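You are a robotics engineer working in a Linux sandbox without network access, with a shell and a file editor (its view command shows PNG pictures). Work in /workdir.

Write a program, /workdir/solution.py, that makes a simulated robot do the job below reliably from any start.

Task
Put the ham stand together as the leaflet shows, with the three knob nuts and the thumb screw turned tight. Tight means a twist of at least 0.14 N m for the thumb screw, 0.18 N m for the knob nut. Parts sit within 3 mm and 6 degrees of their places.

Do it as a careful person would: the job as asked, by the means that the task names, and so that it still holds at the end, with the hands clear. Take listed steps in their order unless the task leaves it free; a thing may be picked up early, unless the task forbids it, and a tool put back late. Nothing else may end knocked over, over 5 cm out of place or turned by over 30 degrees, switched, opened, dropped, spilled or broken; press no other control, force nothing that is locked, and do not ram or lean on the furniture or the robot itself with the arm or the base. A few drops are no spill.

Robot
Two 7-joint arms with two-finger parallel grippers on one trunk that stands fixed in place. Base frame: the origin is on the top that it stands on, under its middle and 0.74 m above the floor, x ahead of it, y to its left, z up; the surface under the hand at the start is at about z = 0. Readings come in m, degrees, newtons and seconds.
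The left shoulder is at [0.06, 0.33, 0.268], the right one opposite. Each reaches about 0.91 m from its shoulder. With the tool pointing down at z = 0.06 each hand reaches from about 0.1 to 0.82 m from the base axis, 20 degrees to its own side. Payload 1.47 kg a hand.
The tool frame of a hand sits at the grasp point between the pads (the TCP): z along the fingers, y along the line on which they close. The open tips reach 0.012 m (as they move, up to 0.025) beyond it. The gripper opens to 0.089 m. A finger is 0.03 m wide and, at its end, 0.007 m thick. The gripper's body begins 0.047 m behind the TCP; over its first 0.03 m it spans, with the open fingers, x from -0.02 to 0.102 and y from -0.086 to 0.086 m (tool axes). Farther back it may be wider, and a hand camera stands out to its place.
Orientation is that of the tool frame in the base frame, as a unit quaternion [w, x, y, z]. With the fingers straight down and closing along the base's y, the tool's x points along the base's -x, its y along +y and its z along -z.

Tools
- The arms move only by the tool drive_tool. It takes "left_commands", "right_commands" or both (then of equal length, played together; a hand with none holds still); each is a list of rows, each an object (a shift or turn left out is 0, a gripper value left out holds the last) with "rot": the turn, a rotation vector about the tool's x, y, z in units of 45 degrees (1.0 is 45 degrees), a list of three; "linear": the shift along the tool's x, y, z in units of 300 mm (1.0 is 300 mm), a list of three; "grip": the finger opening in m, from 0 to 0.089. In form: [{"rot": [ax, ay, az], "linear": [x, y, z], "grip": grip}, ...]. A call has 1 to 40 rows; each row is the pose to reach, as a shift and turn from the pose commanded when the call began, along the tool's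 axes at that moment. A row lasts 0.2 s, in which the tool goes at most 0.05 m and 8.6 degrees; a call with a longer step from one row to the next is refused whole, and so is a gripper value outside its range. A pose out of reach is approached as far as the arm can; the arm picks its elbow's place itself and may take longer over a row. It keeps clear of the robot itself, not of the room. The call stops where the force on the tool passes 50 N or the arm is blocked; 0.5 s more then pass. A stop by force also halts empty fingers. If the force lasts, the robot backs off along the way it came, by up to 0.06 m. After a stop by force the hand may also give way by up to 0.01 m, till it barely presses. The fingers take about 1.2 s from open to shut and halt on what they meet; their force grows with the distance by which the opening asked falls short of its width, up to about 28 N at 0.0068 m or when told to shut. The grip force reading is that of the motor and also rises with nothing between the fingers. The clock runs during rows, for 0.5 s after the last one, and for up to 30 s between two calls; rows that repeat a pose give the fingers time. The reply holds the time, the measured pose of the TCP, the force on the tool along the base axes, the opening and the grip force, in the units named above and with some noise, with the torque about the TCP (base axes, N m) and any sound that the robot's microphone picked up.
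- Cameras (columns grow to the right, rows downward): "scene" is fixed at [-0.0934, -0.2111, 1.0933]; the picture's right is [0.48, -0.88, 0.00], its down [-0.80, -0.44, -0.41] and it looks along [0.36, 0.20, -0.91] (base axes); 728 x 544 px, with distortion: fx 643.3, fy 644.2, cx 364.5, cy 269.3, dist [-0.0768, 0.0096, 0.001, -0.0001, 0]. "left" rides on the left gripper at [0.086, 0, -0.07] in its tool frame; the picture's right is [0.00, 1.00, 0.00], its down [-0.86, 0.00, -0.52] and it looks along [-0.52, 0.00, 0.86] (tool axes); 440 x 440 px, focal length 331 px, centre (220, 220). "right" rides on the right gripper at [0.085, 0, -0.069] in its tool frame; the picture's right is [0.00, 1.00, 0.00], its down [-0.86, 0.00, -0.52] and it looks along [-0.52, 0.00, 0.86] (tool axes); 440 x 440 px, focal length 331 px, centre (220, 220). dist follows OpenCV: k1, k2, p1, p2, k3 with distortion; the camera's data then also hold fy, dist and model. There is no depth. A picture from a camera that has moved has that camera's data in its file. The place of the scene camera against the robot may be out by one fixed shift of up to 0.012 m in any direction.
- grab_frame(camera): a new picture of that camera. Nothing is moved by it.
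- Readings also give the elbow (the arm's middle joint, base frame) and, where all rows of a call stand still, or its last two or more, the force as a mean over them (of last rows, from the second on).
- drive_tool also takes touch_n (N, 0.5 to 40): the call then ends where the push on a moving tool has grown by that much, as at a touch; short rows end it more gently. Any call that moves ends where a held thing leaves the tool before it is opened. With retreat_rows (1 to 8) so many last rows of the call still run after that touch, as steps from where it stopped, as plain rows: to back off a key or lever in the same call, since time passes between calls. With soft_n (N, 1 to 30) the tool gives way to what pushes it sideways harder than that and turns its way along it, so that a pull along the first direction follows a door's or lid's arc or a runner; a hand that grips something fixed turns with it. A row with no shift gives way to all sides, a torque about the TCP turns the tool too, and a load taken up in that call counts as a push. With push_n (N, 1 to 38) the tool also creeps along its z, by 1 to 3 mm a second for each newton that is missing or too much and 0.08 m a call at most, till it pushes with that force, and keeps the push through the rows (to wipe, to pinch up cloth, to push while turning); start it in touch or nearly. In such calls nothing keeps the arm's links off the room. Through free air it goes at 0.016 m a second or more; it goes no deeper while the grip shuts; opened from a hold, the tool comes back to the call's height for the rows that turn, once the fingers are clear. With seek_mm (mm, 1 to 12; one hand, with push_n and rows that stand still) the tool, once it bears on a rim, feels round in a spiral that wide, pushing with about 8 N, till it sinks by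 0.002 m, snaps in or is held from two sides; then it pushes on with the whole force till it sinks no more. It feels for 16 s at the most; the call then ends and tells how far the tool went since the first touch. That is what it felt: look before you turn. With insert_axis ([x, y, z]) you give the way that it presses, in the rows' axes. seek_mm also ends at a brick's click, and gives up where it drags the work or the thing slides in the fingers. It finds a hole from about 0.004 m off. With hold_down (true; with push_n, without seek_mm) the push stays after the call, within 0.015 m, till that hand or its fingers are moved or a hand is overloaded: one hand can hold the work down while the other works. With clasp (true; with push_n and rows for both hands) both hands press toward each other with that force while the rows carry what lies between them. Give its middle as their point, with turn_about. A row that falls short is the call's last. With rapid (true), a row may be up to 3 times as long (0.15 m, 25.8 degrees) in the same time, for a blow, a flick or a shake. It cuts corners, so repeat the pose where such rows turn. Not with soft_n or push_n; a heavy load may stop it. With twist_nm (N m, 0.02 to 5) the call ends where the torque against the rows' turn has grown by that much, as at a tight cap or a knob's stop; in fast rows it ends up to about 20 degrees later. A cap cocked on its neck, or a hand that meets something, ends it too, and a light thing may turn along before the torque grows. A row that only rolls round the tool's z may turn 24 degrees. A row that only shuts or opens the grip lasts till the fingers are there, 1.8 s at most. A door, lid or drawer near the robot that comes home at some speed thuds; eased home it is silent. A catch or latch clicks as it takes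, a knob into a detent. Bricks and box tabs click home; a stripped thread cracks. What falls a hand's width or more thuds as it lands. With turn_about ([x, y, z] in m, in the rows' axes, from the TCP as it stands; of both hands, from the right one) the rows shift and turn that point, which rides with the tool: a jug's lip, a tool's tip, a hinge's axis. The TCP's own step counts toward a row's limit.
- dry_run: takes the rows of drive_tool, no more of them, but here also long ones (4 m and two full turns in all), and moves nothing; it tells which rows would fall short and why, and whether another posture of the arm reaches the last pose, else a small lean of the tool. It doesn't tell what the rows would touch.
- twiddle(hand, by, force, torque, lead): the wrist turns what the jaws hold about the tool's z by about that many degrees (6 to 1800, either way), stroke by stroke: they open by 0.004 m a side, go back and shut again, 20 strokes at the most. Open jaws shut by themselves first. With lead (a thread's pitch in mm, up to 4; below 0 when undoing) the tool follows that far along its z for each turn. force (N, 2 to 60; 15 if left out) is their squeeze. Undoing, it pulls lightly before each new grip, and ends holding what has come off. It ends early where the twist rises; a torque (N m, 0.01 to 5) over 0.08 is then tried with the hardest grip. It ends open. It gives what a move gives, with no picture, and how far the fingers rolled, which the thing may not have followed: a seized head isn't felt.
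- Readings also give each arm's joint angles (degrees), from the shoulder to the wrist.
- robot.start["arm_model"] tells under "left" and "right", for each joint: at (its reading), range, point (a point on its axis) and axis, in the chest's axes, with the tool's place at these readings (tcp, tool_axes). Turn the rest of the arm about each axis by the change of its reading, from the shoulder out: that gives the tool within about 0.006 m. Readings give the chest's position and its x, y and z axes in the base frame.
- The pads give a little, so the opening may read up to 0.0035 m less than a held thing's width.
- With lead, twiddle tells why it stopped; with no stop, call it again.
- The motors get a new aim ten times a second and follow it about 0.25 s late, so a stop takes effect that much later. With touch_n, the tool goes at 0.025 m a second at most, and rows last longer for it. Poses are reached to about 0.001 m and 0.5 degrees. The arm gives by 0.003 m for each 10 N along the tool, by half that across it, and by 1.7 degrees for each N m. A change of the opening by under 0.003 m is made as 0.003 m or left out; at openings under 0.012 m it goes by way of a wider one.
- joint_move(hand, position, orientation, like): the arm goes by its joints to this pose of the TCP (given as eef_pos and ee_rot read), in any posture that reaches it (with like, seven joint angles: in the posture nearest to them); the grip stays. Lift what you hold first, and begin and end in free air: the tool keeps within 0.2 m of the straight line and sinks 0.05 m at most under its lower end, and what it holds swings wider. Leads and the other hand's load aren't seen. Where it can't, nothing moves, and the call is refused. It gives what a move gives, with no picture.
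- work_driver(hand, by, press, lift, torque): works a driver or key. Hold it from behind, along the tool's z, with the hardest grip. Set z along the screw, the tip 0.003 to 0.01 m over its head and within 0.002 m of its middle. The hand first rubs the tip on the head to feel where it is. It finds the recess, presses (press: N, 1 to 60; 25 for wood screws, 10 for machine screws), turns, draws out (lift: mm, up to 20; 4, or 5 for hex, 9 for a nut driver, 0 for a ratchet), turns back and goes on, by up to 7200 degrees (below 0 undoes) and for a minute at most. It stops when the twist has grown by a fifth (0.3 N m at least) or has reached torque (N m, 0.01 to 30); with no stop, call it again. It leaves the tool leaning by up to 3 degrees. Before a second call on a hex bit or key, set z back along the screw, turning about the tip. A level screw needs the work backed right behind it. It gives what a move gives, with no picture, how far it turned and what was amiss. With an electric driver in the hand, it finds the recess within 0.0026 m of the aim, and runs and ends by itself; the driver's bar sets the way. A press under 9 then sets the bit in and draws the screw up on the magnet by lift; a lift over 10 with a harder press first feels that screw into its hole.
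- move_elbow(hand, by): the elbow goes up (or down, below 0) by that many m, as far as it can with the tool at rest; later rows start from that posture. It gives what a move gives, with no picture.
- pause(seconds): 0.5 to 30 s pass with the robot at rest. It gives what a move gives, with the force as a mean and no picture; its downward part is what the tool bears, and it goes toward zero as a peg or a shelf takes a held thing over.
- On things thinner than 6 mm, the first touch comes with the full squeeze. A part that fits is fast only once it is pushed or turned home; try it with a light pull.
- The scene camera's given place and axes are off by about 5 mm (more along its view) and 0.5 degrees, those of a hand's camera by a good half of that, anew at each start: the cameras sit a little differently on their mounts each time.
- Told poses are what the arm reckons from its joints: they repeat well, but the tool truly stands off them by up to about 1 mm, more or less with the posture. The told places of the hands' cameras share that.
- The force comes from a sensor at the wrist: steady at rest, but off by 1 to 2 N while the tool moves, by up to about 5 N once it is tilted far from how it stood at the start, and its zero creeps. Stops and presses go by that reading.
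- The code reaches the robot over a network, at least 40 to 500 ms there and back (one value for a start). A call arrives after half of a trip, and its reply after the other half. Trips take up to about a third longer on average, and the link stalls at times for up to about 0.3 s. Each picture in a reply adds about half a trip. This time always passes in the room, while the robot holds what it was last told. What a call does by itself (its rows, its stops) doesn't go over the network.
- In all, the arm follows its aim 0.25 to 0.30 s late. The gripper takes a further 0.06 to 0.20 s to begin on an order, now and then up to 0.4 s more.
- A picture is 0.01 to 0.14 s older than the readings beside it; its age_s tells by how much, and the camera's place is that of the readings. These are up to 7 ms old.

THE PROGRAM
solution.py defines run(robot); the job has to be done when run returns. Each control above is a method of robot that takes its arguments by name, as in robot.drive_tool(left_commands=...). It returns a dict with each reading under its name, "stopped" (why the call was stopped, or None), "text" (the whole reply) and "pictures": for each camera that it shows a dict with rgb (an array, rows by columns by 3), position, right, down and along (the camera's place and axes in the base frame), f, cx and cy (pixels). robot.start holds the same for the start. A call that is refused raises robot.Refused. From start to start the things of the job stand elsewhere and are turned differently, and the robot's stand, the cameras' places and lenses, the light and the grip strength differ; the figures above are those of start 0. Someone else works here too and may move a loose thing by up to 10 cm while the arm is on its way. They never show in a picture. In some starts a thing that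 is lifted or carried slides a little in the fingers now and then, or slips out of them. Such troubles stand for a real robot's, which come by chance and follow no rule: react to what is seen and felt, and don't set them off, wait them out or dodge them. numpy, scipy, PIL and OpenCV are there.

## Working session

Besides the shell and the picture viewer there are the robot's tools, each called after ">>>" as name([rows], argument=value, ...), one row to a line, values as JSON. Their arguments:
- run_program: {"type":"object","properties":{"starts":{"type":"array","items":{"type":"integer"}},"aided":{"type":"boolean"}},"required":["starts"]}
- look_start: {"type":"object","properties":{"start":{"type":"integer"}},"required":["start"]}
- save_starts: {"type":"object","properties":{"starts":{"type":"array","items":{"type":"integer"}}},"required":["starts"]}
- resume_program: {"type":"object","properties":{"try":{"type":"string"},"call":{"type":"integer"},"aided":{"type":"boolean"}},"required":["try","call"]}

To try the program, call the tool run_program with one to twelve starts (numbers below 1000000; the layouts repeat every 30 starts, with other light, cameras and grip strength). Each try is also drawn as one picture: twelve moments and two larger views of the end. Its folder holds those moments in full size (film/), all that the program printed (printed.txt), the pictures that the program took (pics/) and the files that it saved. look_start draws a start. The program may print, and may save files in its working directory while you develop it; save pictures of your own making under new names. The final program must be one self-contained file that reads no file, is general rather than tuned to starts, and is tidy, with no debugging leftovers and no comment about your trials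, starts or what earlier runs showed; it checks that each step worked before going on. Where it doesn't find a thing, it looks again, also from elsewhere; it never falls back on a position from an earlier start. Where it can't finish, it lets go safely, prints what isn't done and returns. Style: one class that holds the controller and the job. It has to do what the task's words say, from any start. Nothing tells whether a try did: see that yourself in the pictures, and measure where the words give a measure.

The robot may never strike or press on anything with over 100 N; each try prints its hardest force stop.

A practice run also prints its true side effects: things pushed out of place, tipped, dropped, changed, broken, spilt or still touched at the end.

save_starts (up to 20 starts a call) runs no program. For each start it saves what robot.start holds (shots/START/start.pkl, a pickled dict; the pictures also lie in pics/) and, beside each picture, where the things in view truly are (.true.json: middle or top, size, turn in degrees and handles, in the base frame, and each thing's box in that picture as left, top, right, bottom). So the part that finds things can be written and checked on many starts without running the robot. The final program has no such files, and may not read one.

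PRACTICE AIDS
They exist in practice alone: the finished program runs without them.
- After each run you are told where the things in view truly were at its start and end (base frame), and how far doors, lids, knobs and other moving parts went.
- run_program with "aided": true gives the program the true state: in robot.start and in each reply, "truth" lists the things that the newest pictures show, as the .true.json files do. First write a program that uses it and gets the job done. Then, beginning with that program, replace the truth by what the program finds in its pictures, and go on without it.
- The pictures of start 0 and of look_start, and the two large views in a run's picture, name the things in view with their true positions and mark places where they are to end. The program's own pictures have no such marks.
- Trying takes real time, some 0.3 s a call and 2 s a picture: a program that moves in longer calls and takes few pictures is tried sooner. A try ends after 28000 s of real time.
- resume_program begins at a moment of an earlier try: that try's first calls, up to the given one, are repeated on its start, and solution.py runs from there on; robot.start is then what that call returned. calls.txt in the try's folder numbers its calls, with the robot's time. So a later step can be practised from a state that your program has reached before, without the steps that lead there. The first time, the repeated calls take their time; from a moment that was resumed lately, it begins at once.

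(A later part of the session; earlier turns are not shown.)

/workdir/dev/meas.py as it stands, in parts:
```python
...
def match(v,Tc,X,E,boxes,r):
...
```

>>> run_program(starts=[193,195,196,200,202,203,206,208,187,198,207,209], aided=true)

```text
start 193: the program ran to its end; ended at 1198 s after 470 calls; force stops 0; side effects: none; picture: runs/023_start193/film.png
truly, at the start (base frame, m): ham stand board middle [0.295, 0.15, 0.029], turned -90.0 degrees; column middle [0.164, 0.541, 0.043], turned -21.0 degrees; square arm middle [0.255, 0.525, 0.067], turned -90.0 degrees; hoop middle [0.34, 0.525, 0.063], turned -90.0 degrees; cradle block middle [0.309, -0.116, 0.01], turned -164.0 degrees; swivel cradle middle [0.421, -0.334, 0.031], turned 77.0 degrees; drip dish middle [0.447, -0.079, 0.012], turned 16.0 degrees; knob nut middle [0.165, 0.166, 0.01], turned -158.0 degrees; knob nut middle [0.479, 0.042, 0.01], turned 4.0 degrees; knob nut middle [0.445, 0.293, 0.01], turned 67.0 degrees; thumb screw middle [0.141, -0.011, 0.019], turned 79.0 degrees; leaflet middle [0.639, 0.192, 0.133], turned -85.0 degrees
truly, at the end (base frame, m): ham stand board middle [0.294, 0.132, 0.029], turned -90.0 degrees; column middle [0.296, 0.267, 0.068], turned -90.0 degrees; square arm middle [0.296, 0.266, 0.093], turned 180.0 degrees; hoop middle [0.296, 0.266, 0.187], turned -91.0 degrees; cradle block middle [0.294, 0.041, 0.036], turned -90.0 degrees; swivel cradle middle [0.294, -0.004, 0.059], turned 89.0 degrees; drip dish middle [0.294, 0.177, 0.032], turned 90.0 degrees; knob nut middle [0.355, 0.266, 0.04], turned 173.0 degrees; knob nut middle [0.235, 0.267, 0.04], turned 9.0 degrees; knob nut middle [0.294, 0.092, 0.055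], turned 18.0 degrees; thumb screw middle [0.296, 0.266, 0.247], turned 134.0 degrees
The ham stand is put together.

start 195: the program ran to its end; ended at 1053 s after 461 calls; force stops 0; side effects: none; picture: runs/023_start195/film.png
truly, at the start (base frame, m): ham stand board middle [0.289, 0.189, 0.029], turned -85.0 degrees; square arm middle [0.255, 0.525, 0.067], turned -90.0 degrees; hoop middle [0.34, 0.525, 0.063], turned -90.0 degrees; cradle block middle [0.273, -0.096, 0.01], turned 6.0 degrees; swivel cradle middle [0.204, -0.208, 0.031], turned -135.0 degrees; drip dish middle [0.486, -0.154, 0.012], turned 107.0 degrees; knob nut middle [0.434, 0.194, 0.01], turned -102.0 degrees; knob nut middle [0.458, 0.307, 0.01], turned -71.0 degrees; knob nut middle [0.486, 0.165, 0.01], turned 3.0 degrees; thumb screw middle [0.472, -0.334, 0.019], turned 31.0 degrees; leaflet middle [0.645, 0.15, 0.133], turned -90.0 degrees
truly, at the end (base frame, m): ham stand board middle [0.291, 0.118, 0.029], turned -86.0 degrees; column middle [0.282, 0.252, 0.068], turned -86.0 degrees; square arm middle [0.282, 0.252, 0.093], turned -176.0 degrees; hoop middle [0.282, 0.251, 0.187], turned -86.0 degrees; cradle block middle [0.298, 0.027, 0.036], turned -86.0 degrees; swivel cradle middle [0.302, -0.018, 0.059], turned -86.0 degrees; drip dish middle [0.288, 0.163, 0.032], turned 94.0 degrees; knob nut middle [0.221, 0.248, 0.04], turned -102.0 degrees; knob nut middle [0.294, 0.078, 0.055], turned -134.0 degrees; knob nut middle [0.341, 0.257, 0.04], turned -15.0 degrees; thumb screw middle [0.282, 0.251, 0.247], turned 48.0 degrees
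column: the column is not where it was
thumb screw: the screw slipped out of the fingers
The ham stand is put together.

start 196: the program ran to its end; ended at 1094 s after 404 calls; force stops 0; side effects: none; picture: runs/023_start196/film.png
truly, at the start (base frame, m): ham stand board middle [0.325, -0.273, 0.029], turned -83.0 degrees; column middle [0.379, 0.015, 0.043], turned 134.0 degrees; square arm middle [0.255, 0.125, 0.067], turned -90.0 degrees; hoop middle [0.34, 0.125, 0.063], turned -90.0 degrees; cradle block middle [0.116, -0.587, 0.01], turned -105.0 degrees; swivel cradle middle [0.218, -0.769, 0.031], turned 141.0 degrees; drip dish middle [0.561, -0.421, 0.012], turned -66.0 degrees; knob nut middle [0.262, 0.052, 0.01], turned 56.0 degrees; knob nut middle [0.232, -0.01, 0.01], turned -49.0 degrees; knob nut middle [0.156, -0.134, 0.01], turned -15.0 degrees; thumb screw middle [0.345, -0.741, 0.019], turned 126.0 degrees; leaflet middle [0.628, -0.138, 0.133], turned -93.0 degrees
truly, at the end (base frame, m): ham stand board middle [0.325, -0.271, 0.029], turned -83.0 degrees; column middle [0.31, -0.137, 0.068], turned 97.0 degrees; square arm middle [0.31, -0.137, 0.093], turned -83.0 degrees; hoop middle [0.31, -0.137, 0.187], turned -84.0 degrees; cradle block middle [0.336, -0.361, 0.036], turned -83.0 degrees; swivel cradle middle [0.342, -0.406, 0.059], turned -83.0 degrees; drip dish middle [0.32, -0.227, 0.032], turned -82.0 degrees; knob nut middle [0.33, -0.311, 0.055], turned 28.0 degrees; knob nut middle [0.368, -0.13, 0.04], turned -74.0 degrees; knob nut middle [0.249, -0.144, 0.04], turned -16.0 degrees; thumb screw middle [0.31, -0.136, 0.247], turned 111.0 degrees
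first knob nut: the first knob nut does not get tight
The ham stand is put together.

start 200: the program ran to its end; ended at 1126 s after 454 calls; force stops 0; side effects: none; picture: runs/023_start200/film.png
truly, at the start (base frame, m): ham stand board middle [0.31, 0.163, 0.029], turned -89.0 degrees; column middle [0.294, 0.441, 0.043], turned 83.0 degrees; square arm middle [0.255, 0.525, 0.067], turned -90.0 degrees; hoop middle [0.34, 0.525, 0.063], turned -90.0 degrees; cradle block middle [0.275, -0.129, 0.01], turned 11.0 degrees; swivel cradle middle [0.447, -0.248, 0.031], turned -64.0 degrees; drip dish middle [0.558, -0.098, 0.012], turned -62.0 degrees; knob nut middle [0.462, 0.239, 0.01], turned 133.0 degrees; knob nut middle [0.432, 0.456, 0.01], turned -15.0 degrees; leaflet middle [0.644, 0.199, 0.133], turned -90.0 degrees
truly, at the end (base frame, m): ham stand board middle [0.308, 0.163, 0.029], turned -88.0 degrees; column middle [0.304, 0.299, 0.068], turned 92.0 degrees; square arm middle [0.304, 0.299, 0.093], turned -175.0 degrees; hoop middle [0.305, 0.299, 0.187], turned -88.0 degrees; cradle block middle [0.312, 0.073, 0.036], turned -88.0 degrees; swivel cradle middle [0.314, 0.028, 0.059], turned -87.0 degrees; drip dish middle [0.307, 0.208, 0.032], turned -88.0 degrees; knob nut middle [0.363, 0.3, 0.04], turned 132.0 degrees; knob nut middle [0.309, 0.123, 0.055], turned -87.0 degrees; knob nut middle [0.243, 0.295, 0.04], turned -93.0 degrees; thumb screw middle [0.305, 0.299, 0.247], turned 47.0 degrees
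first knob nut: the nut slipped out of the fingers
swivel cradle: the cradle slipped out of the fingers
The ham stand is put together.

start 202: the program ran to its end; ended at 1224 s after 487 calls; force stops 0; side effects: none; picture: runs/023_start202/film.png
truly, at the start (base frame, m): ham stand board middle [0.252, 0.057, 0.029], turned 82.0 degrees; column middle [0.331, 0.326, 0.043], turned -93.0 degrees; square arm middle [0.255, 0.425, 0.067], turned -90.0 degrees; hoop middle [0.34, 0.425, 0.063], turned -90.0 degrees; cradle block middle [0.578, -0.224, 0.01], turned -18.0 degrees; swivel cradle middle [0.302, -0.213, 0.031], turned 112.0 degrees; drip dish middle [0.458, 0.071, 0.012], turned 150.0 degrees; knob nut middle [0.395, 0.236, 0.01], turned -86.0 degrees; knob nut middle [0.468, -0.031, 0.01], turned 62.0 degrees; knob nut middle [0.478, 0.236, 0.01], turned -115.0 degrees; thumb screw middle [0.1, -0.132, 0.019], turned 0.0 degrees; leaflet middle [0.646, 0.095, 0.133], turned -88.0 degrees
truly, at the end (base frame, m): ham stand board middle [0.252, 0.057, 0.029], turned 81.0 degrees; column middle [0.232, -0.076, 0.068], turned -98.0 degrees; cradle block middle [0.266, 0.147, 0.036], turned 81.0 degrees; swivel cradle middle [0.273, 0.192, 0.059], turned 81.0 degrees; drip dish middle [0.246, 0.012, 0.032], turned 82.0 degrees; knob nut middle [0.258, 0.097, 0.055], turned -109.0 degrees; knob nut middle [0.172, -0.067, 0.04], turned -3.0 degrees; knob nut middle [0.291, -0.085, 0.04], turned -173.0 degrees; thumb screw middle [0.232, -0.076, 0.247], turned 6.0 degrees
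second knob nut: the second knob nut does not get tight
second knob nut: the second knob nut does not get tight
second knob nut: the second knob nut does not get tight
second knob nut: the second knob nut does not get tight
second knob nut: the second knob nut does not get tight
second knob nut: the second knob nut does not get tight
square arm: the square arm did not go in
The ham stand is put together.

start 203: the program ran to its end; ended at 922 s after 358 calls; force stops 0; side effects: none; picture: runs/023_start203/film.png
truly, at the start (base frame, m): ham stand board middle [0.254, -0.092, 0.029], turned -97.0 degrees; column middle [0.07, 0.204, 0.043], turned -101.0 degrees; square arm middle [0.205, 0.275, 0.067], turned -90.0 degrees; hoop middle [0.29, 0.275, 0.063], turned -90.0 degrees; cradle block middle [0.211, -0.368, 0.01], turned -150.0 degrees; swivel cradle middle [0.301, -0.555, 0.031], turned 113.0 degrees; drip dish middle [0.402, -0.396, 0.012], turned 88.0 degrees; knob nut middle [0.453, 0.099, 0.01], turned 21.0 degrees; knob nut middle [0.397, 0.157, 0.01], turned 59.0 degrees; knob nut middle [0.097, -0.06, 0.01], turned -40.0 degrees; thumb screw middle [0.451, -0.23, 0.019], turned 43.0 degrees; leaflet middle [0.609, -0.128, 0.133], turned -89.0 degrees
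truly, at the end (base frame, m): ham stand board middle [0.253, -0.095, 0.029], turned -97.0 degrees; column middle [0.27, 0.04, 0.068], turned -97.0 degrees; square arm middle [0.27, 0.04, 0.093], turned -96.0 degrees; hoop middle [0.27, 0.04, 0.187], turned -98.0 degrees; cradle block middle [0.243, -0.184, 0.036], turned -97.0 degrees; swivel cradle middle [0.239, -0.229, 0.059], turned -97.0 degrees; drip dish middle [0.259, -0.05, 0.032], turned 83.0 degrees; knob nut middle [0.209, 0.046, 0.04], turned 44.0 degrees; knob nut middle [0.328, 0.032, 0.04], turned 30.0 degrees; knob nut middle [0.248, -0.135, 0.055], turned -46.0 degrees; thumb screw middle [0.27, 0.04, 0.247], turned 97.0 degrees
The ham stand is put together.

start 206: the program ran to its end; ended at 1063 s after 501 calls; force stops 0; side effects: none; picture: runs/023_start206/film.png
truly, at the start (base frame, m): ham stand board middle [0.245, 0.195, 0.029], turned 77.0 degrees; column middle [0.415, 0.645, 0.043], turned 109.0 degrees; square arm middle [0.255, 0.525, 0.067], turned -90.0 degrees; hoop middle [0.34, 0.525, 0.063], turned -90.0 degrees; cradle block middle [0.206, -0.095, 0.01], turned -2.0 degrees; swivel cradle middle [0.336, -0.304, 0.031], turned 48.0 degrees; drip dish middle [0.489, -0.181, 0.012], turned 174.0 degrees; knob nut middle [0.459, 0.293, 0.01], turned -151.0 degrees; knob nut middle [0.448, 0.076, 0.01], turned -97.0 degrees; knob nut middle [0.346, -0.076, 0.01], turned 120.0 degrees; thumb screw middle [0.175, -0.265, 0.019], turned 156.0 degrees; leaflet middle [0.652, 0.15, 0.133], turned -92.0 degrees
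truly, at the end (base frame, m): ham stand board middle [0.245, 0.194, 0.029], turned 76.0 degrees; column middle [0.212, 0.062, 0.068], turned 76.0 degrees; square arm middle [0.212, 0.061, 0.093], turned 166.0 degrees; hoop middle [0.213, 0.062, 0.187], turned -105.0 degrees; cradle block middle [0.267, 0.282, 0.036], turned 76.0 degrees; swivel cradle middle [0.279, 0.326, 0.059], turned 76.0 degrees; drip dish middle [0.233, 0.15, 0.032], turned 75.0 degrees; knob nut middle [0.255, 0.232, 0.055], turned -158.0 degrees; knob nut middle [0.154, 0.077, 0.04], turned -153.0 degrees; knob nut middle [0.27, 0.048, 0.04], turned 177.0 degrees; thumb screw middle [0.213, 0.062, 0.247], turned 144.0 degrees
second knob nut: the second knob nut does not get tight
second knob nut: the second knob nut does not get tight
The ham stand is put together.

start 208: the program ran to its end; ended at 968 s after 461 calls; force stops 0; side effects: none; picture: runs/023_start208/film.png
truly, at the start (base frame, m): ham stand board middle [0.416, 0.049, 0.029], turned 89.0 degrees; column middle [0.613, -0.209, 0.043], turned -146.0 degrees; square arm middle [0.445, -0.325, 0.067], turned 90.0 degrees; hoop middle [0.36, -0.325, 0.063], turned 90.0 degrees; cradle block middle [0.617, 0.281, 0.01], turned 47.0 degrees; swivel cradle middle [0.486, 0.54, 0.031], turned 64.0 degrees; drip dish middle [0.42, 0.322, 0.012], turned -128.0 degrees; knob nut middle [0.414, -0.208, 0.01], turned -126.0 degrees; knob nut middle [0.176, 0.301, 0.01], turned 40.0 degrees; knob nut middle [0.557, -0.05, 0.01], turned 81.0 degrees; thumb screw middle [0.225, 0.387, 0.019], turned 34.0 degrees; leaflet middle [0.184, -0.023, 0.133], turned 91.0 degrees
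truly, at the end (base frame, m): ham stand board middle [0.414, 0.05, 0.029], turned 88.0 degrees; column middle [0.411, -0.084, 0.069], turned -92.0 degrees; square arm middle [0.411, -0.084, 0.093], turned 88.0 degrees; hoop middle [0.41, -0.085, 0.187], turned 87.0 degrees; cradle block middle [0.417, 0.139, 0.036], turned 88.0 degrees; swivel cradle middle [0.418, 0.184, 0.059], turned 89.0 degrees; drip dish middle [0.414, 0.005, 0.032], turned -92.0 degrees; knob nut middle [0.35, -0.083, 0.048], turned -122.0 degrees; knob nut middle [0.415, 0.09, 0.055], turned 8.0 degrees; knob nut middle [0.47, -0.087, 0.04], turned 115.0 degrees; thumb screw middle [0.41, -0.085, 0.247], turned -153.0 degrees
column: the column is not where it was
second knob nut: the second knob nut does not get tight
second knob nut: the second knob nut does not get tight
second knob nut: the second knob nut does not get tight
second knob nut: the second knob nut does not get tight
second knob nut: the second knob nut does not get tight
second knob nut: the second knob nut does not get tight
second knob nut: the second knob nut does not get tight
second knob nut: the second knob nut does not get tight
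FAILED second knob nut
The ham stand is put together.

start 187: the program ran to its end; ended at 1030 s after 409 calls; force stops 0; side effects: none; picture: runs/023_start187/film.png
truly, at the start (base frame, m): ham stand board middle [0.284, 0.162, 0.029], turned -90.0 degrees; column middle [0.099, 0.48, 0.043], turned 25.0 degrees; square arm middle [0.255, 0.525, 0.067], turned -90.0 degrees; hoop middle [0.34, 0.525, 0.063], turned -90.0 degrees; cradle block middle [0.465, 0.037, 0.01], turned -106.0 degrees; swivel cradle middle [0.419, -0.309, 0.031], turned 103.0 degrees; drip dish middle [0.118, -0.047, 0.012], turned -26.0 degrees; knob nut middle [0.151, 0.256, 0.01], turned -11.0 degrees; knob nut middle [0.469, 0.261, 0.01], turned -179.0 degrees; knob nut middle [0.439, 0.324, 0.01], turned -90.0 degrees; thumb screw middle [0.194, -0.197, 0.019], turned -91.0 degrees; leaflet middle [0.654, 0.1, 0.133], turned -89.0 degrees
truly, at the end (base frame, m): ham stand board middle [0.279, 0.115, 0.029], turned -89.0 degrees; column middle [0.278, 0.249, 0.068], turned -89.0 degrees; square arm middle [0.277, 0.25, 0.093], turned 180.0 degrees; hoop middle [0.277, 0.249, 0.187], turned -90.0 degrees; cradle block middle [0.28, 0.025, 0.036], turned -89.0 degrees; swivel cradle middle [0.281, -0.02, 0.059], turned 91.0 degrees; drip dish middle [0.278, 0.16, 0.032], turned -89.0 degrees; knob nut middle [0.217, 0.25, 0.04], turned -22.0 degrees; knob nut middle [0.337, 0.251, 0.04], turned 155.0 degrees; knob nut middle [0.279, 0.075, 0.055], turned -158.0 degrees; thumb screw middle [0.277, 0.249, 0.247], turned -45.0 degrees
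cradle block: the block is not where it was
The ham stand is put together.

start 198: the program ran to its end; ended at 1308 s after 541 calls; force stops 0; side effects: none; picture: runs/023_start198/film.png
truly, at the start (base frame, m): ham stand board middle [0.275, 0.19, 0.029], turned -83.0 degrees; column middle [0.206, 0.473, 0.043], turned -73.0 degrees; square arm middle [0.205, 0.575, 0.067], turned -90.0 degrees; hoop middle [0.29, 0.575, 0.063], turned -90.0 degrees; cradle block middle [0.213, -0.07, 0.01], turned -169.0 degrees; swivel cradle middle [0.03, -0.138, 0.031], turned 120.0 degrees; drip dish middle [0.383, -0.085, 0.012], turned -116.0 degrees; knob nut middle [0.342, 0.451, 0.01], turned -78.0 degrees; knob nut middle [0.444, 0.245, 0.01], turned 19.0 degrees; knob nut middle [0.087, 0.186, 0.01], turned -9.0 degrees; thumb screw middle [0.017, 0.095, 0.019], turned -25.0 degrees; leaflet middle [0.602, 0.167, 0.133], turned -86.0 degrees
truly, at the end (base frame, m): ham stand board middle [0.286, 0.075, 0.029], turned -83.0 degrees; column middle [0.269, 0.208, 0.068], turned -83.0 degrees; square arm middle [0.269, 0.208, 0.093], turned -174.0 degrees; hoop middle [0.269, 0.207, 0.187], turned 97.0 degrees; cradle block middle [0.298, -0.015, 0.036], turned -83.0 degrees; swivel cradle middle [0.304, -0.06, 0.059], turned 98.0 degrees; drip dish middle [0.281, 0.119, 0.032], turned -83.0 degrees; knob nut middle [0.291, 0.035, 0.055], turned -178.0 degrees; knob nut middle [0.328, 0.216, 0.04], turned -29.0 degrees; knob nut middle [0.209, 0.201, 0.04], turned 137.0 degrees; thumb screw middle [0.269, 0.207, 0.247], turned -54.0 degrees
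first knob nut: the right hand fell short of a pose: out of reach
first knob nut: the right hand fell short of a pose: out of reach
first knob nut: the right hand fell short of a pose: out of reach
first knob nut: the first knob nut does not get tight
first knob nut: row 1 steps farther than a row can; nothing moved
first knob nut: the right hand fell short of a pose: out of reach
first knob nut: row 1 steps farther than a row can; nothing moved
first knob nut: row 1 steps farther than a row can; nothing moved
FAILED first knob nut
The ham stand is put together.

start 207: the program ran to its end; ended at 1212 s after 462 calls; force stops 0; side effects: none; picture: runs/023_start207/film.png
truly, at the start (base frame, m): ham stand board middle [0.245, 0.2, 0.029], turned -90.0 degrees; column middle [0.417, 0.456, 0.043], turned 97.0 degrees; square arm middle [0.205, 0.575, 0.067], turned -90.0 degrees; hoop middle [0.29, 0.575, 0.063], turned -90.0 degrees; cradle block middle [0.198, -0.104, 0.01], turned -13.0 degrees; swivel cradle middle [0.284, -0.256, 0.031], turned 18.0 degrees; drip dish middle [0.43, 0.077, 0.012], turned -179.0 degrees; knob nut middle [0.077, 0.236, 0.01], turned -95.0 degrees; knob nut middle [0.457, 0.205, 0.01], turned 159.0 degrees; knob nut middle [0.331, -0.063, 0.01], turned -90.0 degrees; thumb screw middle [0.078, -0.212, 0.019], turned -14.0 degrees; leaflet middle [0.597, 0.168, 0.133], turned -88.0 degrees
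truly, at the end (base frame, m): ham stand board middle [0.239, 0.098, 0.029], turned -90.0 degrees; column middle [0.24, 0.232, 0.069], turned 90.0 degrees; square arm middle [0.241, 0.232, 0.093], turned 90.0 degrees; hoop middle [0.24, 0.232, 0.187], turned -91.0 degrees; cradle block middle [0.239, 0.008, 0.036], turned -91.0 degrees; swivel cradle middle [0.238, -0.036, 0.059], turned 89.0 degrees; drip dish middle [0.239, 0.144, 0.032], turned -90.0 degrees; knob nut middle [0.077, 0.236, 0.01], turned -95.0 degrees; knob nut middle [0.239, 0.058, 0.055], turned 97.0 degrees; knob nut middle [0.299, 0.233, 0.04], turned -64.0 degrees; thumb screw middle [0.24, 0.232, 0.247], turned -136.0 degrees
first knob nut: the right hand fell short of a pose: out of reach
first knob nut: no grip fits the nut
first knob nut: the right hand fell short of a pose: out of reach
first knob nut: the right hand fell short of a pose: out of reach
first knob nut: no grip fits the nut
first knob nut: the right hand fell short of a pose: out of reach
first knob nut: the right hand fell short of a pose: out of reach
first knob nut: no grip fits the nut
FAILED first knob nut
square arm: the square arm did not go in
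The ham stand is put together.

start 209: the program ran to its end; ended at 1036 s after 454 calls; force stops 0; side effects: none; picture: runs/023_start209/film.png
truly, at the start (base frame, m): ham stand board middle [0.218, 0.077, 0.029], turned -96.0 degrees; column middle [0.207, 0.368, 0.043], turned -74.0 degrees; square arm middle [0.205, 0.475, 0.067], turned -90.0 degrees; hoop middle [0.29, 0.475, 0.063], turned -90.0 degrees; cradle block middle [0.173, -0.202, 0.01], turned -176.0 degrees; swivel cradle middle [0.302, -0.386, 0.031], turned 81.0 degrees; drip dish middle [0.412, -0.147, 0.012], turned 145.0 degrees; knob nut middle [0.393, 0.303, 0.01], turned -75.0 degrees; knob nut middle [0.398, 0.404, 0.01], turned 137.0 degrees; knob nut middle [0.421, 0.011, 0.01], turned 4.0 degrees; thumb screw middle [0.016, -0.215, 0.019], turned -24.0 degrees; leaflet middle [0.608, 0.087, 0.133], turned -92.0 degrees
truly, at the end (base frame, m): ham stand board middle [0.217, 0.077, 0.029], turned -96.0 degrees; column middle [0.232, 0.211, 0.069], turned -96.0 degrees; square arm middle [0.232, 0.211, 0.093], turned 174.0 degrees; hoop middle [0.232, 0.211, 0.187], turned -97.0 degrees; cradle block middle [0.207, -0.012, 0.036], turned -96.0 degrees; swivel cradle middle [0.203, -0.057, 0.059], turned 84.0 degrees; drip dish middle [0.222, 0.121, 0.032], turned -97.0 degrees; knob nut middle [0.393, 0.303, 0.01], turned -75.0 degrees; knob nut middle [0.213, 0.037, 0.055], turned 51.0 degrees; knob nut middle [0.291, 0.204, 0.04], turned -14.0 degrees; thumb screw middle [0.232, 0.211, 0.247], turned 173.0 degrees
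first knob nut: the right hand fell short of a pose: out of reach
first knob nut: the right hand fell short of a pose: out of reach
first knob nut: the right hand fell short of a pose: out of reach
first knob nut: the right hand fell short of a pose: out of reach
first knob nut: the right hand fell short of a pose: out of reach
first knob nut: the right hand fell short of a pose: out of reach
FAILED first knob nut
thumb screw: the thumb screw did not go in
The ham stand is put together.
```

```bash
cd /workdir; python3 - <<'E'
import re
def show(n,pat,lim=70,skip=0):
    on=False; k=0
    for l in open(f'/workdir/runs/023_start{n}/dbg.txt'):
        if l.startswith('== STEP'): on=bool(re.search(pat,l))
        if on and not re.match(r'\d+ pic',l):
            k+=1
            if skip<k<=skip+lim:
                l=re.sub(r'stopped in row (\d+) \(\w+ hand\): ',r'STOP\1 ',l).replace('the force on the tool changed by as much as was asked','touch').replace(', ',' ').replace('drive ','').replace("'",'')
                print(l.rstrip()[:230])
show(208,'second',75)
E
```

```text
== STEP second knob nut after call 139
-- grasp nut right lean 0 > 0 w 0.031
140 326s travel<grasp r 8  [414.9 -208.1 116.2] y-20.0 F [0.3 -0.1 -0.1] T [0.01 0.03 0.01] w 0.0472 0.2 j [-8 3 146]
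   fit 22 nut  0.75/0.76 L346 [-0.8 -0.7 0.0] 0.8d err [0.5 -0.7 -0.5] yaw-0 tilt 0/0
142 328s move<grasp r 3  [414.8 -208.2 71.8] y-21.1 F [0.4 0.4 -0.5] T [-0.04 0.05 0.01] w 0.0472 0.2 j [-1 3 148]
   fit 23 nut  0.79/0.78 L446 [-0.1 0.1 0.0] 0.6d err [0.3 -0.7 -0.5] yaw-1 tilt 0/0
144 329s move<grasp r 2  [414.7 -209.0 71.8] y-21.6 F [0.5 0.6 -0.1] T [-0.08 0.07 0.01] w 0.0472 0.0 j [-1 3 148]
145 332s feel<grasp r 9 {touch_n: 6} [414.0 -208.8 36.9] y-22.1 F [0.3 0.2 -0.3] T [-0.03 0.04 0.01] w 0.0472 0.1 j [5 3 149]
146 333s fingers<grasp r 1  [414.0 -208.8 37.0] y-22.1 F [0.23 0.15 -0.15] T [-0.03 0.03 0.01] w 0.0302 19.6 j [5 3 149]
147 334s move<pick r 5  [414.4 -208.7 87.1] y-22.1 F [0.4 0.5 -0.7] T [-0.06 0.06 0.01] w 0.0302 19.5 j [-4 3 147]
148 337s travel<set_in r 11  [350.3 -85.0 129.4] y13.9 F [0.3 0.2 -0.2] T [-0.02 0.03 0.01] w 0.0302 19.7 j [-9 13 144]
   fit 24 nut held 0.82/0.83 L525 [0.1 -0.1 0.2] 0.3d err [0.5 0.2 0.2] yaw-1 tilt 0/0
   fit 25 board  0.97/0.97 L799 [-0.0 0.2 0.3] 0.0d err [-0.1 -0.1 0.0] yaw-0 tilt 0/0
150 339s move<set_in r 3  [351.6 -85.6 87.0] y13.4 F [0.6 0.4 -0.1] T [-0.05 0.09 0.01] w 0.0302 19.3 j [-3 13 146]
   fit 26 nut held 0.85/0.85 L389 [-0.0 -0.1 0.0] 0.2d err [0.0 -0.5 -0.2] yaw-0 tilt 0/0
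   fit 27 board  0.88/0.88 L1290 [-0.0 -0.2 -0.0] 0.0d err [-0.1 -0.4 0.0] yaw-0 tilt 0/0
152 340s move<set_in r 2  [352.2 -84.5 83.0] y13.4 F [0.3 0.1 -0.4] T [0.0 0.04 0.0] w 0.0302 19.4 j [-2 13 146]
   above [0.6 -1.0 15.6]
153 343s feel<set_in r 9 {touch_n: 4} [351.2 -84.7 75.3] y13.0 F [0.8 0.3 0.0] T [-0.06 0.11 0.01] w 0.0302 19.4 j [-1 13 146] STOP9 touch; the commanded pose now lies on the rows line as far along as the tool got
   above [0.1 0.4 7.9]
154 345s set_in r 6 {push_n: 3} [351.3 -84.6 75.2] y-17.3 F [-1.5 -1.1 5.0] T [-0.08 0.08 0.05] w 0.0302 19.5 j [-1 14 146]
   above [-0.0 0.5 7.8]
155 346s fingers<release r 1  [351.3 -84.6 75.1] y-17.2 F [0.33 0.25 -0.3] T [-0.01 0.06 0.02] w 0.0428 0.1 j [-1 14 146]
156 348s move<release r 6  [352.3 -84.6 153.6] y-17.2 F [0.3 -0.1 -0.5] T [0.01 0.03 0.0] w 0.0428 0.0 j [-11 13 141]
   fit 28 board  0.98/0.98 L726 [0.0 0.1 0.2] 0.1d err [0.9 -0.3 0.2] yaw-0 tilt 0/0
   fit 29 nut  0.80/0.81 L347 [0.3 -0.1 0.6] 0.2d err [0.8 0.2 0.7] yaw-1 tilt 0/0
   misfit second knob nut [-0.0 -0.3 8.4] -90.3 True
158 351s travel<screw_down r 9  [351.2 -85.1 112.5] y37.9 F [0.4 0.3 -0.3] T [-0.04 0.05 0.0] w 0.0428 0.1 j [-6 10 145]
   fit 30 board  0.97/0.97 L559 [0.1 0.2 -0.0] 0.0d err [1.0 -0.1 0.2] yaw-0 tilt 0/0
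160 352s move<screw_down r 2  [351.7 -83.8 90.3] y37.3 F [0.3 0.5 -0.4] T [-0.07 0.04 0.01] w 0.0428 0.0 j [-3 10 146]
161 354s feel<screw_down r 7 {touch_n: 6} [352.6 -84.6 64.2] y37.3 F [-0.5 0.1 0.3] T [-0.01 -0.05 0.0] w 0.0428 0.0 j [1 10 147] STOP7 touch; the commanded pose now lies on the rows line as far along as the tool got
162 355s fingers<screw_down r 1  [352.6 -84.6 64.2] y37.3 F [-0.51 0.25 0.21] T [-0.07 -0.05 0.0] w 0.0428 0.0 j [1 10 147]
163 357s move<screw_down r 4  [352.2 -85.2 114.4] y37.3 F [0.3 0.1 -0.3] T [-0.02 0.05 0.01] w 0.0428 0.1 j [-7 10 145]
!! TROUBLE the second knob nut does not get tight
== STEP second knob nut after call 163
164 358s travel<vantage r 6  [420.6 -26.4 181.0] y40.1 F [0.3 0.2 -0.3] T [-0.02 0.04 0.01] w 0.0886 0.1 j [3 11 121]
166 363s travel<vantage r 19  [335.4 -173.2 180.9] y-100.4 F [0.1 0.6 -0.3] T [-0.08 0.01 0.01] w 0.0886 0.1 j [-28 14 151]
   fit 31 board  0.87/0.86 L1948 [-0.2 0.1 -0.3] 0.1d err [0.8 -0.0 -0.1] yaw-0 tilt 0/0
   fit 32 nut  0.78/0.78 L524 [-0.2 0.1 3.5] 0.3d err [0.5 0.5 -0.4] yaw-1 tilt 0/0
   misfit second knob nut [0.1 0.2 7.5] -90.6 True
168 369s travel<screw_down r 19  [351.7 -85.0 111.4] y37.7 F [0.1 0.2 -0.3] T [-0.03 0.01 0.0] w 0.0432 0.1 j [-6 6 145]
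   fit 33 board  0.96/0.96 L561 [-0.1 0.0 0.2] 0.1d err [0.8 -0.0 0.0] yaw-0 tilt 0/0
170 370s move<screw_down r 2  [351.6 -84.0 91.2] y37.6 F [0.2 0.2 -0.2] T [-0.02 0.04 0.0] w 0.0432 0.1 j [-3 6 146]
171 372s feel<screw_down r 7 {touch_n: 6} [351.6 -84.4 64.4] y37.6 F [-0.4 0.1 0.6] T [-0.03 -0.03 0.0] w 0.0432 0.1 j [1 6 147] STOP7 touch; the commanded pose now lies on the rows line as far along as the tool got
172 373s fingers<screw_down r 1  [351.6 -84.4 64.4] y37.6 F [-0.23 0.19 0.16] T [-0.01 0.0 0.0] w 0.0432 0.0 j [1 6 147]
173 374s move<screw_down r 4  [351.2 -84.6 115.0] y37.6 F [0.1 0.3 -0.6] T [-0.03 0.01 0.0] w 0.0432 0.0 j [-6 6 144]
!! TROUBLE the second knob nut does not get tight
== STEP second knob nut after call 173
174 376s travel<vantage r 6  [420.9 -26.8 180.3] y40.1 F [0.3 0.3 -0.5] T [-0.04 0.03 0.01] w 0.0889 0.1 j [4 6 121]
176 381s travel<vantage r 19  [335.1 -172.9 179.4] y-100.1 F [0.3 -0.1 -0.3] T [0.03 0.03 0.0] w 0.0889 0.1 j [-28 11 151]
   fit 34 board  0.89/0.90 L1963 [-0.1 -0.0 -0.2] 0.0d err [0.7 -0.0 -0.2] yaw-0 tilt 0/0
   fit 35 nut  0.78/0.78 L524 [-0.2 0.0 3.4] 0.2d err [0.3 0.4 -0.6] yaw-1 tilt 0/0
   misfit second knob nut [0.0 0.2 7.4] -90.6 True
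178 386s travel<screw_down r 19  [351.2 -84.0 112.8] y37.4 F [0.5 0.4 -0.2] T [-0.06 0.06 0.0] w 0.0432 0.1 j [-6 2 145]
   fit 36 board  0.96/0.96 L555 [-0.2 0.1 0.1] 0.0d err [0.5 0.1 -0.1] yaw-0 tilt 0/0
180 388s move<screw_down r 2  [351.6 -84.8 90.2] y37.4 F [0.5 0.3 -0.5] T [-0.03 0.07 0.01] w 0.0432 0.0 j [-3 2 146]
181 390s feel<screw_down r 7 {touch_n: 6} [351.9 -84.8 64.2] y37.4 F [0.5 0.7 0.6] T [-0.07 -0.01 0.04] w 0.0432 0.2 j [1 2 147] STOP7 touch; the commanded pose now lies on the rows line as far along as the tool got
182 391s fingers<screw_down r 1  [351.9 -84.8 64.2] y37.4 F [0.57 0.29 0.29] T [-0.05 0.04 0.01] w 0.0432 0.2 j [1 2 147]
183 392s move<screw_down r 4  [351.5 -85.0 114.9] y37.4 F [0.2 0.3 -0.6] T [-0.04 0.03 0.0] w 0.0432 0.0 j [-7 3 145]
!! TROUBLE the second knob nut does not get tight
== STEP second knob nut after call 183
184 394s travel<vantage r 6  [420.4 -26.0 179.7] y39.9 F [0.3 0.3 -0.3] T [-0.04 0.04 0.0] w 0.0889 0.0 j [3 3 121]
186 399s travel<vantage r 19  [335.6 -173.3 180.7] y-99.8 F [-0.1 0.2 -0.7] T [-0.03 -0.02 0.0] w 0.0889 0.0 j [-28 8 151]
   fit 37 board  0.90/0.90 L1954 [0.1 0.0 -0.2] 0.1d err [0.7 0.1 -0.3] yaw-0 tilt 0/0
   fit 38 nut  0.78/0.78 L523 [-0.0 0.1 3.5] 9.1d err [0.5 0.6 -0.6] yaw2 tilt 0/0
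   misfit second knob nut [0.1 0.0 7.5] -87.7 True
188 404s travel<screw_down r 19  [352.2 -85.3 111.9] y37.4 F [0.2 0.0 -0.4] T [0.01 0.03 0.01] w 0.0428 0.1 j [-6 -1 145]
   fit 39 board  0.94/0.94 L587 [-0.0 -0.4 0.3] 0.1d err [0.6 -0.3 0.0] yaw-0 tilt 0/0
190 405s move<screw_down r 2  [350.5 -84.4 90.5] y37.3 F [0.5 0.1 -0.6] T [-0.01 0.05 0.01] w 0.0428 0.0 j [-3 0 146]
191 407s feel<screw_down r 7 {touch_n: 6} [351.7 -84.5 64.5] y37.8 F [0.6 0.3 0.0] T [-0.05 0.02 0.0] w 0.0428 0.0 j [1 0 147] STOP7 touch; the commanded pose now lies on the rows line as far along as the tool got
192 408s fingers<screw_down r 1  [351.6 -84.5 64.6] y37.8 F [0.44 0.35 0.12] T [-0.05 -0.01 0.01] w 0.0428 0.1 j [1 0 147]
193 410s move<screw_down r 4  [351.3 -84.6 114.5] y37.8 F [0.2 0.3 -0.5] T [-0.05 0.03 0.0] w 0.0428 0.1 j [-6 0 145]
!! TROUBLE the second knob nut does not get tight
== STEP second knob nut after call 193
194 412s travel<vantage r 6  [421.4 -26.5 180.4] y39.9 F [0.5 0.3 -0.1] T [-0.03 0.06 0.0] w 0.0889 0.0 j [4 1 121]
```

```bash
cd /workdir; for n in 196 202 206 198; do echo "## $n"; grep -h -B5 "does not get tight" runs/023_start$n/dbg.txt | grep -E "screw_down|tighten|TW" | grep -v "^[0-9]* [0-9]*s drive fingers" | sed 's/stopped in row/STOP/; s/(.* hand): the force on the tool changed by as much as was asked.*/touch/' | cut -c1-200 | head -9; done; grep -h "feel<screw_down" runs/0[12]*/dbg.txt | grep -c stopped; grep -h "feel<screw_down" runs/0[12]*/dbg.txt | wc -l; grep "feel<screw_down" runs/0[12]*/dbg.txt | grep stopped | cut -d/ -f2 | uniq -c
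```

```text
## 196
88 184s drive move<screw_down l 2  [248.8, -146.0, 90.3] y45.2 F [0.5, -0.4, 0.1] T [0.05, 0.07, 0.0] w 0.0426 0.0 j [18, 0, 118]  
89 187s drive feel<screw_down l 7 {'touch_n': 6} [250.0, -146.7, 64.4] y44.7 F [-0.2, 0.6, 1.5] T [-0.02, -0.01, 0.01] w 0.0426 0.1 j [22, 1, 118] STOP 7 touch
91 190s drive move<screw_down l 4  [249.5, -146.4, 114.8] y44.7 F [0.2, -0.4, 0.3] T [0.07, 0.03, -0.01] w 0.0426 0.1 j [16, 1, 116]  
## 202
120 293s drive move<screw_down l 2  [171.4, -67.2, 90.9] y29.8 F [0.2, 0.0, 0.6] T [0.0, 0.03, 0.01] w 0.0433 0.1 j [2, 19, 140]  
121 295s drive feel<screw_down l 7 {'touch_n': 6} [173.1, -67.6, 64.3] y30.4 F [0.1, 0.3, 1.1] T [-0.01, -0.01, 0.02] w 0.0433 0.0 j [6, 19, 141] STOP 7 touch
123 297s drive move<screw_down l 4  [172.5, -67.8, 114.0] y30.3 F [0.0, 0.2, -0.2] T [-0.02, -0.01, 0.0] w 0.0433 0.1 j [-1, 20, 139]  
132 317s drive move<screw_down l 2  [172.0, -67.3, 90.4] y30.0 F [-0.2, 0.0, 0.3] T [0.01, -0.03, 0.01] w 0.0433 0.0 j [2, 14, 140]  
133 320s drive feel<screw_down l 7 {'touch_n': 6} [172.2, -67.7, 64.0] y30.0 F [0.0, 0.2, 0.2] T [-0.02, -0.01, 0.01] w 0.0433 0.0 j [6, 14, 140] STOP 7 touch
135 322s drive move<screw_down l 4  [172.5, -67.5, 114.1] y30.0 F [-0.2, 0.3, -0.3] T [-0.04, -0.04, 0.0] w 0.0433 0.1 j [-1, 15, 138]  
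144 342s drive move<screw_down l 2  [172.4, -66.9, 90.3] y30.3 F [0.1, 0.5, 0.2] T [-0.07, 0.0, 0.01] w 0.0429 0.0 j [2, 11, 140]  
145 344s drive feel<screw_down l 7 {'touch_n': 6} [172.7, -67.5, 63.9] y30.3 F [0.2, 0.7, 1.1] T [-0.03, 0.0, 0.05] w 0.0429 0.1 j [6, 11, 140] STOP 7 touch
147 347s drive move<screw_down l 4  [172.7, -67.5, 114.0] y30.3 F [0.1, 0.0, 0.0] T [0.0, 0.0, 0.0] w 0.0429 0.1 j [-1, 11, 138]  
## 206
120 308s drive move<screw_down r 2  [153.1, 78.0, 90.0] y22.8 F [0.4, -0.2, -0.3] T [0.03, 0.05, 0.0] w 0.0423 0.2 j [3, 17, 139]  
121 310s drive feel<screw_down r 7 {'touch_n': 6} [154.4, 78.5, 64.0] y22.1 F [0.6, -0.7, 0.4] T [0.02, 0.06, -0.02] w 0.0423 0.1 j [7, 16, 139] STOP 7 touch
123 313s drive move<screw_down r 4  [154.1, 78.4, 114.2] y22.3 F [0.6, -0.1, 0.0] T [0.03, 0.08, 0.0] w 0.0423 0.1 j [0, 17, 137]  
132 330s drive move<screw_down r 2  [153.6, 78.1, 90.2] y22.4 F [0.5, -0.2, -0.3] T [0.02, 0.07, 0.01] w 0.0423 0.0 j [4, 12, 138]  
133 332s drive feel<screw_down r 7 {'touch_n': 6} [154.3, 79.5, 64.3] y22.8 F [0.0, -0.9, 0.9] T [0.04, -0.01, -0.02] w 0.0423 0.0 j [7, 12, 139] STOP 7 touch
135 334s drive move<screw_down r 4  [154.4, 79.7, 114.2] y22.8 F [0.5, -0.1, -0.3] T [0.02, 0.07, 0.0] w 0.0423 0.0 j [0, 13, 137]  
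## 198
165 447s drive move<screw_down r 2  [208.7, 200.6, 91.3] y44.9 F [0.1, 0.3, 0.2] T [-0.03, 0.02, 0.01] w 0.043 0.2 j [25, 14, 108]  
166 450s drive feel<screw_down r 7 {'touch_n': 6} [208.8, 201.3, 63.8] y44.9 F [-0.8, 0.2, 0.6] T [0.01, -0.09, 0.03] w 0.043 0.0 j [28, 11, 108] STOP 7 touch
168 452s drive move<screw_down r 4  [209.0, 201.2, 114.7] y44.9 F [-0.1, 0.3, 0.0] T [-0.04, -0.02, 0.0] w 0.043 0.1 j [23, 12, 106]  
22
216
      1 014_start61
      1 014_start64
      1 014_start68
      1 014_start84
      1 023_start196
      1 023_start198
      6 023_start202
      2 023_start206
      8 023_start208
```

```bash
cd /workdir; for n in 207 209 198; do echo "## $n"; grep -h -B4 -E "fell short|steps farther" runs/023_start$n/dbg.txt | sed 's/ T \[[^]]*\]//; s/, / /g' | cut -c1-330 | head -24; done
```

```text
## 207
113 257s drive fingers<grasp r 1  [429.0 -71.7 31.1] y29.5 F [0.43 -0.45 0.25] w 0.0312 27.5 j [17 2 133]  
114 259s drive move<pick r 5  [428.8 -71.9 81.5] y29.5 F [0.4 -0.4 0.0] w 0.0312 27.8 j [10 3 132]  
115 263s drive travel<set_in r 16  [178.9 214.0 137.4] y0.3 F [0.4 -0.7 -0.2] w 0.0312 27.7 j [23 20 104]  {'right hand out of reach approached as far as the arm can': 'row 15 (row 15: the arm would meet the other arm; short by 0.018 m and 0.0 degrees)'}
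116 265s drive travel<set_in r 4  [203.7 137.8 201.1] y3.4 F [0.2 -0.8 -0.2] w 0.0312 27.6 j [6 20 115]  
!! TROUBLE the right hand fell short of a pose: out of reach
--
!! TROUBLE no grip fits the nut
== STEP first knob nut after call 116
117 267s drive travel<set_in r 4  [185.6 216.9 134.3] y0.6 F [0.3 -0.6 -0.1] w 0.0312 27.8 j [24 20 103]  {'right hand out of reach approached as far as the arm can': 'row 3 (row 3: the arm would meet the other arm; short by 0.014 m and 0.0 degrees)'}
118 268s drive travel<set_in r 4  [186.1 216.7 134.2] y0.6 F [0.3 -0.3 0.1] w 0.0312 27.8 j [24 20 103]  {'right hand out of reach approached as far as the arm can': 'row 1 (row 1: the arm would meet the other arm; short by 0.014 m and 0.0 degrees)'}
!! TROUBLE the right hand fell short of a pose: out of reach
--
119 273s drive travel<set_in r 17  [169.1 152.4 200.1] y101.8 F [0.3 -0.3 0.1] w 0.0312 27.4 j [7 28 114]  
120 275s joint travel<set_in r 0  [168.6 152.5 200.1] y101.6 F [0.3 -0.3 0.0] w 0.0312 27.2 j [6 10 114]  
121 279s drive travel<set_in r 16  [178.6 212.3 138.4] y-164.7 F [0.4 -0.3 -0.1] w 0.0312 27.6 j [22 14 104]  {'right hand out of reach approached as far as the arm can': 'row 15 (row 15: the arm would meet the other arm; short by 0.021 m and 0.0 degrees)'}
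122 280s drive travel<set_in r 4  [167.0 152.4 200.5] y-172.5 F [0.6 -0.6 -0.2] w 0.0312 27.5 j [6 15 114]  
!! TROUBLE the right hand fell short of a pose: out of reach
--
== STEP first knob nut after call 122
123 285s drive travel<set_in r 17  [156.1 107.8 282.4] y78.8 F [0.4 -0.2 0.0] w 0.0312 27.5 j [-6 18 114]  
124 289s drive travel<set_in r 16  [179.9 213.6 137.2] y0.1 F [0.1 -0.1 -0.2] w 0.0312 27.8 j [23 21 104]  {'right hand out of reach approached as far as the arm can': 'row 15 (row 15: the arm would meet the other arm; short by 0.018 m and 0.0 degrees)'}
125 290s drive travel<set_in r 4  [180.2 213.7 137.7] y0.1 F [0.2 -0.2 0.2] w 0.0312 27.4 j [23 21 104]  {'right hand out of reach approached as far as the arm can': 'row 1 (row 1: the arm would meet the other arm; short by 0.018 m and 0.0 degrees)'}
!! TROUBLE the right hand fell short of a pose: out of reach
--
## 209
61 121s drive move<pick r 5  [421.1 10.7 82.0] y34.7 F [0.3 -0.5 -0.2] w 0.0312 19.8 j [17 0 122]  
62 125s drive travel<set_in r 17  [140.0 -127.0 529.1] y5.4 F [0.0 -0.4 -0.2] w 0.0312 19.5 j [-35 12 94]  
63 129s drive travel<set_in r 16  [168.5 205.7 134.9] y-5.8 F [-0.3 -0.4 -0.2] w 0.0312 20.2 j [27 45 106]  {'right hand out of reach approached as far as the arm can': 'row 15 (row 15: the arm would meet the other arm; short by 0.015 m and 0.0 degrees)'}
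64 130s drive travel<set_in r 4  [168.9 206.0 135.3] y-5.8 F [-0.4 -0.4 -0.3] w 0.0312 20.1 j [27 45 106]  {'right hand out of reach approached as far as the arm can': 'row 1 (row 1: the arm would meet the other arm; short by 0.016 m and 0.0 degrees)'}
!! TROUBLE the right hand fell short of a pose: out of reach
== STEP first knob nut after call 64
65 134s drive travel<set_in r 18  [157.2 146.8 239.9] y84.5 F [-0.5 -0.1 -0.5] w 0.0312 19.9 j [5 55 112]  {'right hand out of reach approached as far as the arm can': 'row 15 (row 15: the arm would meet the other arm; short by 0.0 m and 3.0 degrees)'}
66 135s drive travel<set_in r 4  [157.3 146.8 239.8] y84.6 F [-0.5 -0.2 -0.5] w 0.0312 20.3 j [5 55 112]  {'right hand out of reach approached as far as the arm can': 'row 1 (row 1: the arm would meet the other arm; short by 0.0 m and 3.0 degrees)'}
!! TROUBLE the right hand fell short of a pose: out of reach
--
81 163s drive move<pick r 5  [430.0 109.8 82.3] y30.1 F [0.0 -0.2 -0.2] w 0.0312 20.0 j [30 -2 102]  
82 167s drive travel<set_in r 18  [151.3 -93.4 545.2] y5.8 F [-0.3 -0.4 0.1] w 0.0312 19.6 j [-26 6 86]  
83 171s drive travel<set_in r 17  [169.7 206.2 137.1] y-5.6 F [0.1 -0.2 -0.8] w 0.0312 20.2 j [22 27 106]  {'right hand out of reach approached as far as the arm can': 'row 16 (row 16: the arm would meet the other arm; short by 0.016 m and 0.0 degrees)'}
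84 172s drive travel<set_in r 4  [170.2 206.5 137.3] y-5.6 F [0.0 -0.1 -0.5] w 0.0312 20.0 j [22 27 106]  {'right hand out of reach approached as far as the arm can': 'row 1 (row 1: the arm would meet the other arm; short by 0.017 m and 0.0 degrees)'}
!! TROUBLE the right hand fell short of a pose: out of reach
== STEP first knob nut after call 84
85 176s drive travel<set_in r 18  [158.0 147.4 239.4] y83.7 F [-0.2 -0.3 -0.4] w 0.0312 20.5 j [3 33 112]  {'right hand out of reach approached as far as the arm can': 'row 15 (row 15: the arm would meet the other arm; short by 0.0 m and 4.0 degrees)'}
86 178s drive travel<set_in r 4  [156.9 147.7 239.8] y56.5 F [-0.2 -0.2 -0.1] w 0.0312 20.4 j [4 32 111]  
!! TROUBLE the right hand fell short of a pose: out of reach
--
100 206s drive move<pick r 5  [430.6 110.5 82.1] y-30.7 F [0.0 -0.2 -0.3] w 0.0312 20.3 j [30 4 102]  
101 211s drive travel<set_in r 18  [151.9 -93.0 546.4] y-13.7 F [-0.1 -0.3 -0.5] w 0.0312 19.8 j [-26 9 86]  
102 215s drive travel<set_in r 17  [169.9 205.6 132.2] y-6.3 F [-0.3 -0.1 -0.6] w 0.0312 19.8 j [22 23 107]  {'right hand out of reach approached as far as the arm can': 'row 16 (row 16: the arm would meet the other arm; short by 0.013 m and 0.0 degrees)'}
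103 216s drive travel<set_in r 4  [170.2 205.8 132.5] y-6.3 F [-0.4 0.0 -0.6] w 0.0312 19.4 j [22 23 106]  {'right hand out of reach approached as far as the arm can': 'row 1 (row 1: the arm would meet the other arm; short by 0.014 m and 0.0 degrees)'}
## 198
99 197s drive fingers<grasp r 1  [86.8 185.2 31.8] y35.7 F [0.37 0.28 0.05] w 0.0304 26.0 j [29 27 117]  
100 198s drive move<pick r 5  [86.5 185.7 82.0] y35.7 F [0.0 0.3 -0.3] w 0.0304 25.4 j [23 30 116]  
101 202s drive travel<set_in r 13  [203.5 230.1 133.3] y7.2 F [-0.2 0.2 -0.6] w 0.0304 25.6 j [29 27 98]  {'right hand out of reach approached as far as the arm can': 'row 12 (row 12: the arm would meet the other arm; short by 0.011 m and 0.0 degrees)'}
102 203s drive travel<set_in r 4  [203.3 229.8 133.3] y7.3 F [0.0 0.3 -0.2] w 0.0304 25.7 j [28 27 98]  {'right hand out of reach approached as far as the arm can': 'row 1 (row 1: the arm would meet the other arm; short by 0.012 m and 0.0 degrees)'}
!! TROUBLE the right hand fell short of a pose: out of reach
--
   TW True [-0.01 0.23 0.33 0.37]
137 391s drive fingers<screw_down r 1  [206.4 238.9 62.5] y-152.5 F [0.43 0.44 -0.23] w 0.0427 0.2 j [35 -15 99]  
138 392s drive move<screw_down r 4  [206.7 237.7 87.4] y-152.5 F [0.3 0.3 0.0] w 0.0427 0.0 j [32 -15 98]  {'right hand out of reach approached as far as the arm can': 'row 2 (row 2: the arm would meet the other arm; short by 0.008 m and 0.0 degrees)'}
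139 393s drive move<screw_down r 2  [206.6 239.7 62.6] y-152.5 F [0.3 0.4 -0.2] w 0.0427 0.1 j [35 -16 98]  
!! TROUBLE the right hand fell short of a pose: out of reach
--
143 pic right
144 409s drive travel<vantage r 14  [231.0 176.7 289.9] y57.4 F [0.0 0.4 -0.1] w 0.0889 0.0 j [11 12 93]  
145 411s drive travel<vantage r 14  [201.7 158.3 292.2] y95.2 F [0.1 0.5 0.0] w 0.0889 0.1 j [6 16 100]  {'right hand out of reach approached as far as the arm can': 'row 6 (row 6: the arm would meet the other arm; short by 0.008 m and 9.0 degrees)'}
146 413s drive travel<vantage r 4  [219.8 169.2 291.5] y72.8 F [0.4 0.4 -0.3] w 0.0889 0.0 j [9 15 96]  
!! TROUBLE the right hand fell short of a pose: out of reach
--
   fit 32 board  0.77/0.76 L2050 [-0.0 -0.3 -0.2] 0.1d err [-0.5 0.2 -0.7] yaw1 tilt 0/0
   fit 33 nut  0.75/0.78 L479 [-0.1 0.0 -4.1] 10.2d err [-0.7 -0.8 0.2] yaw-4 tilt 1/0
   misfit first knob nut [-0.0 -0.1 -0.1] -24.3 True
175 471s drive travel<screw_down r 16  [167.3 147.6 279.6] y130.5 F [-0.3 0.3 0.0] w 0.043 0.1 j [2 6 106]  
176 drive_tool REFUSED row 1 steps farther than a row can; nothing moved
== STEP first knob nut after call 176
```

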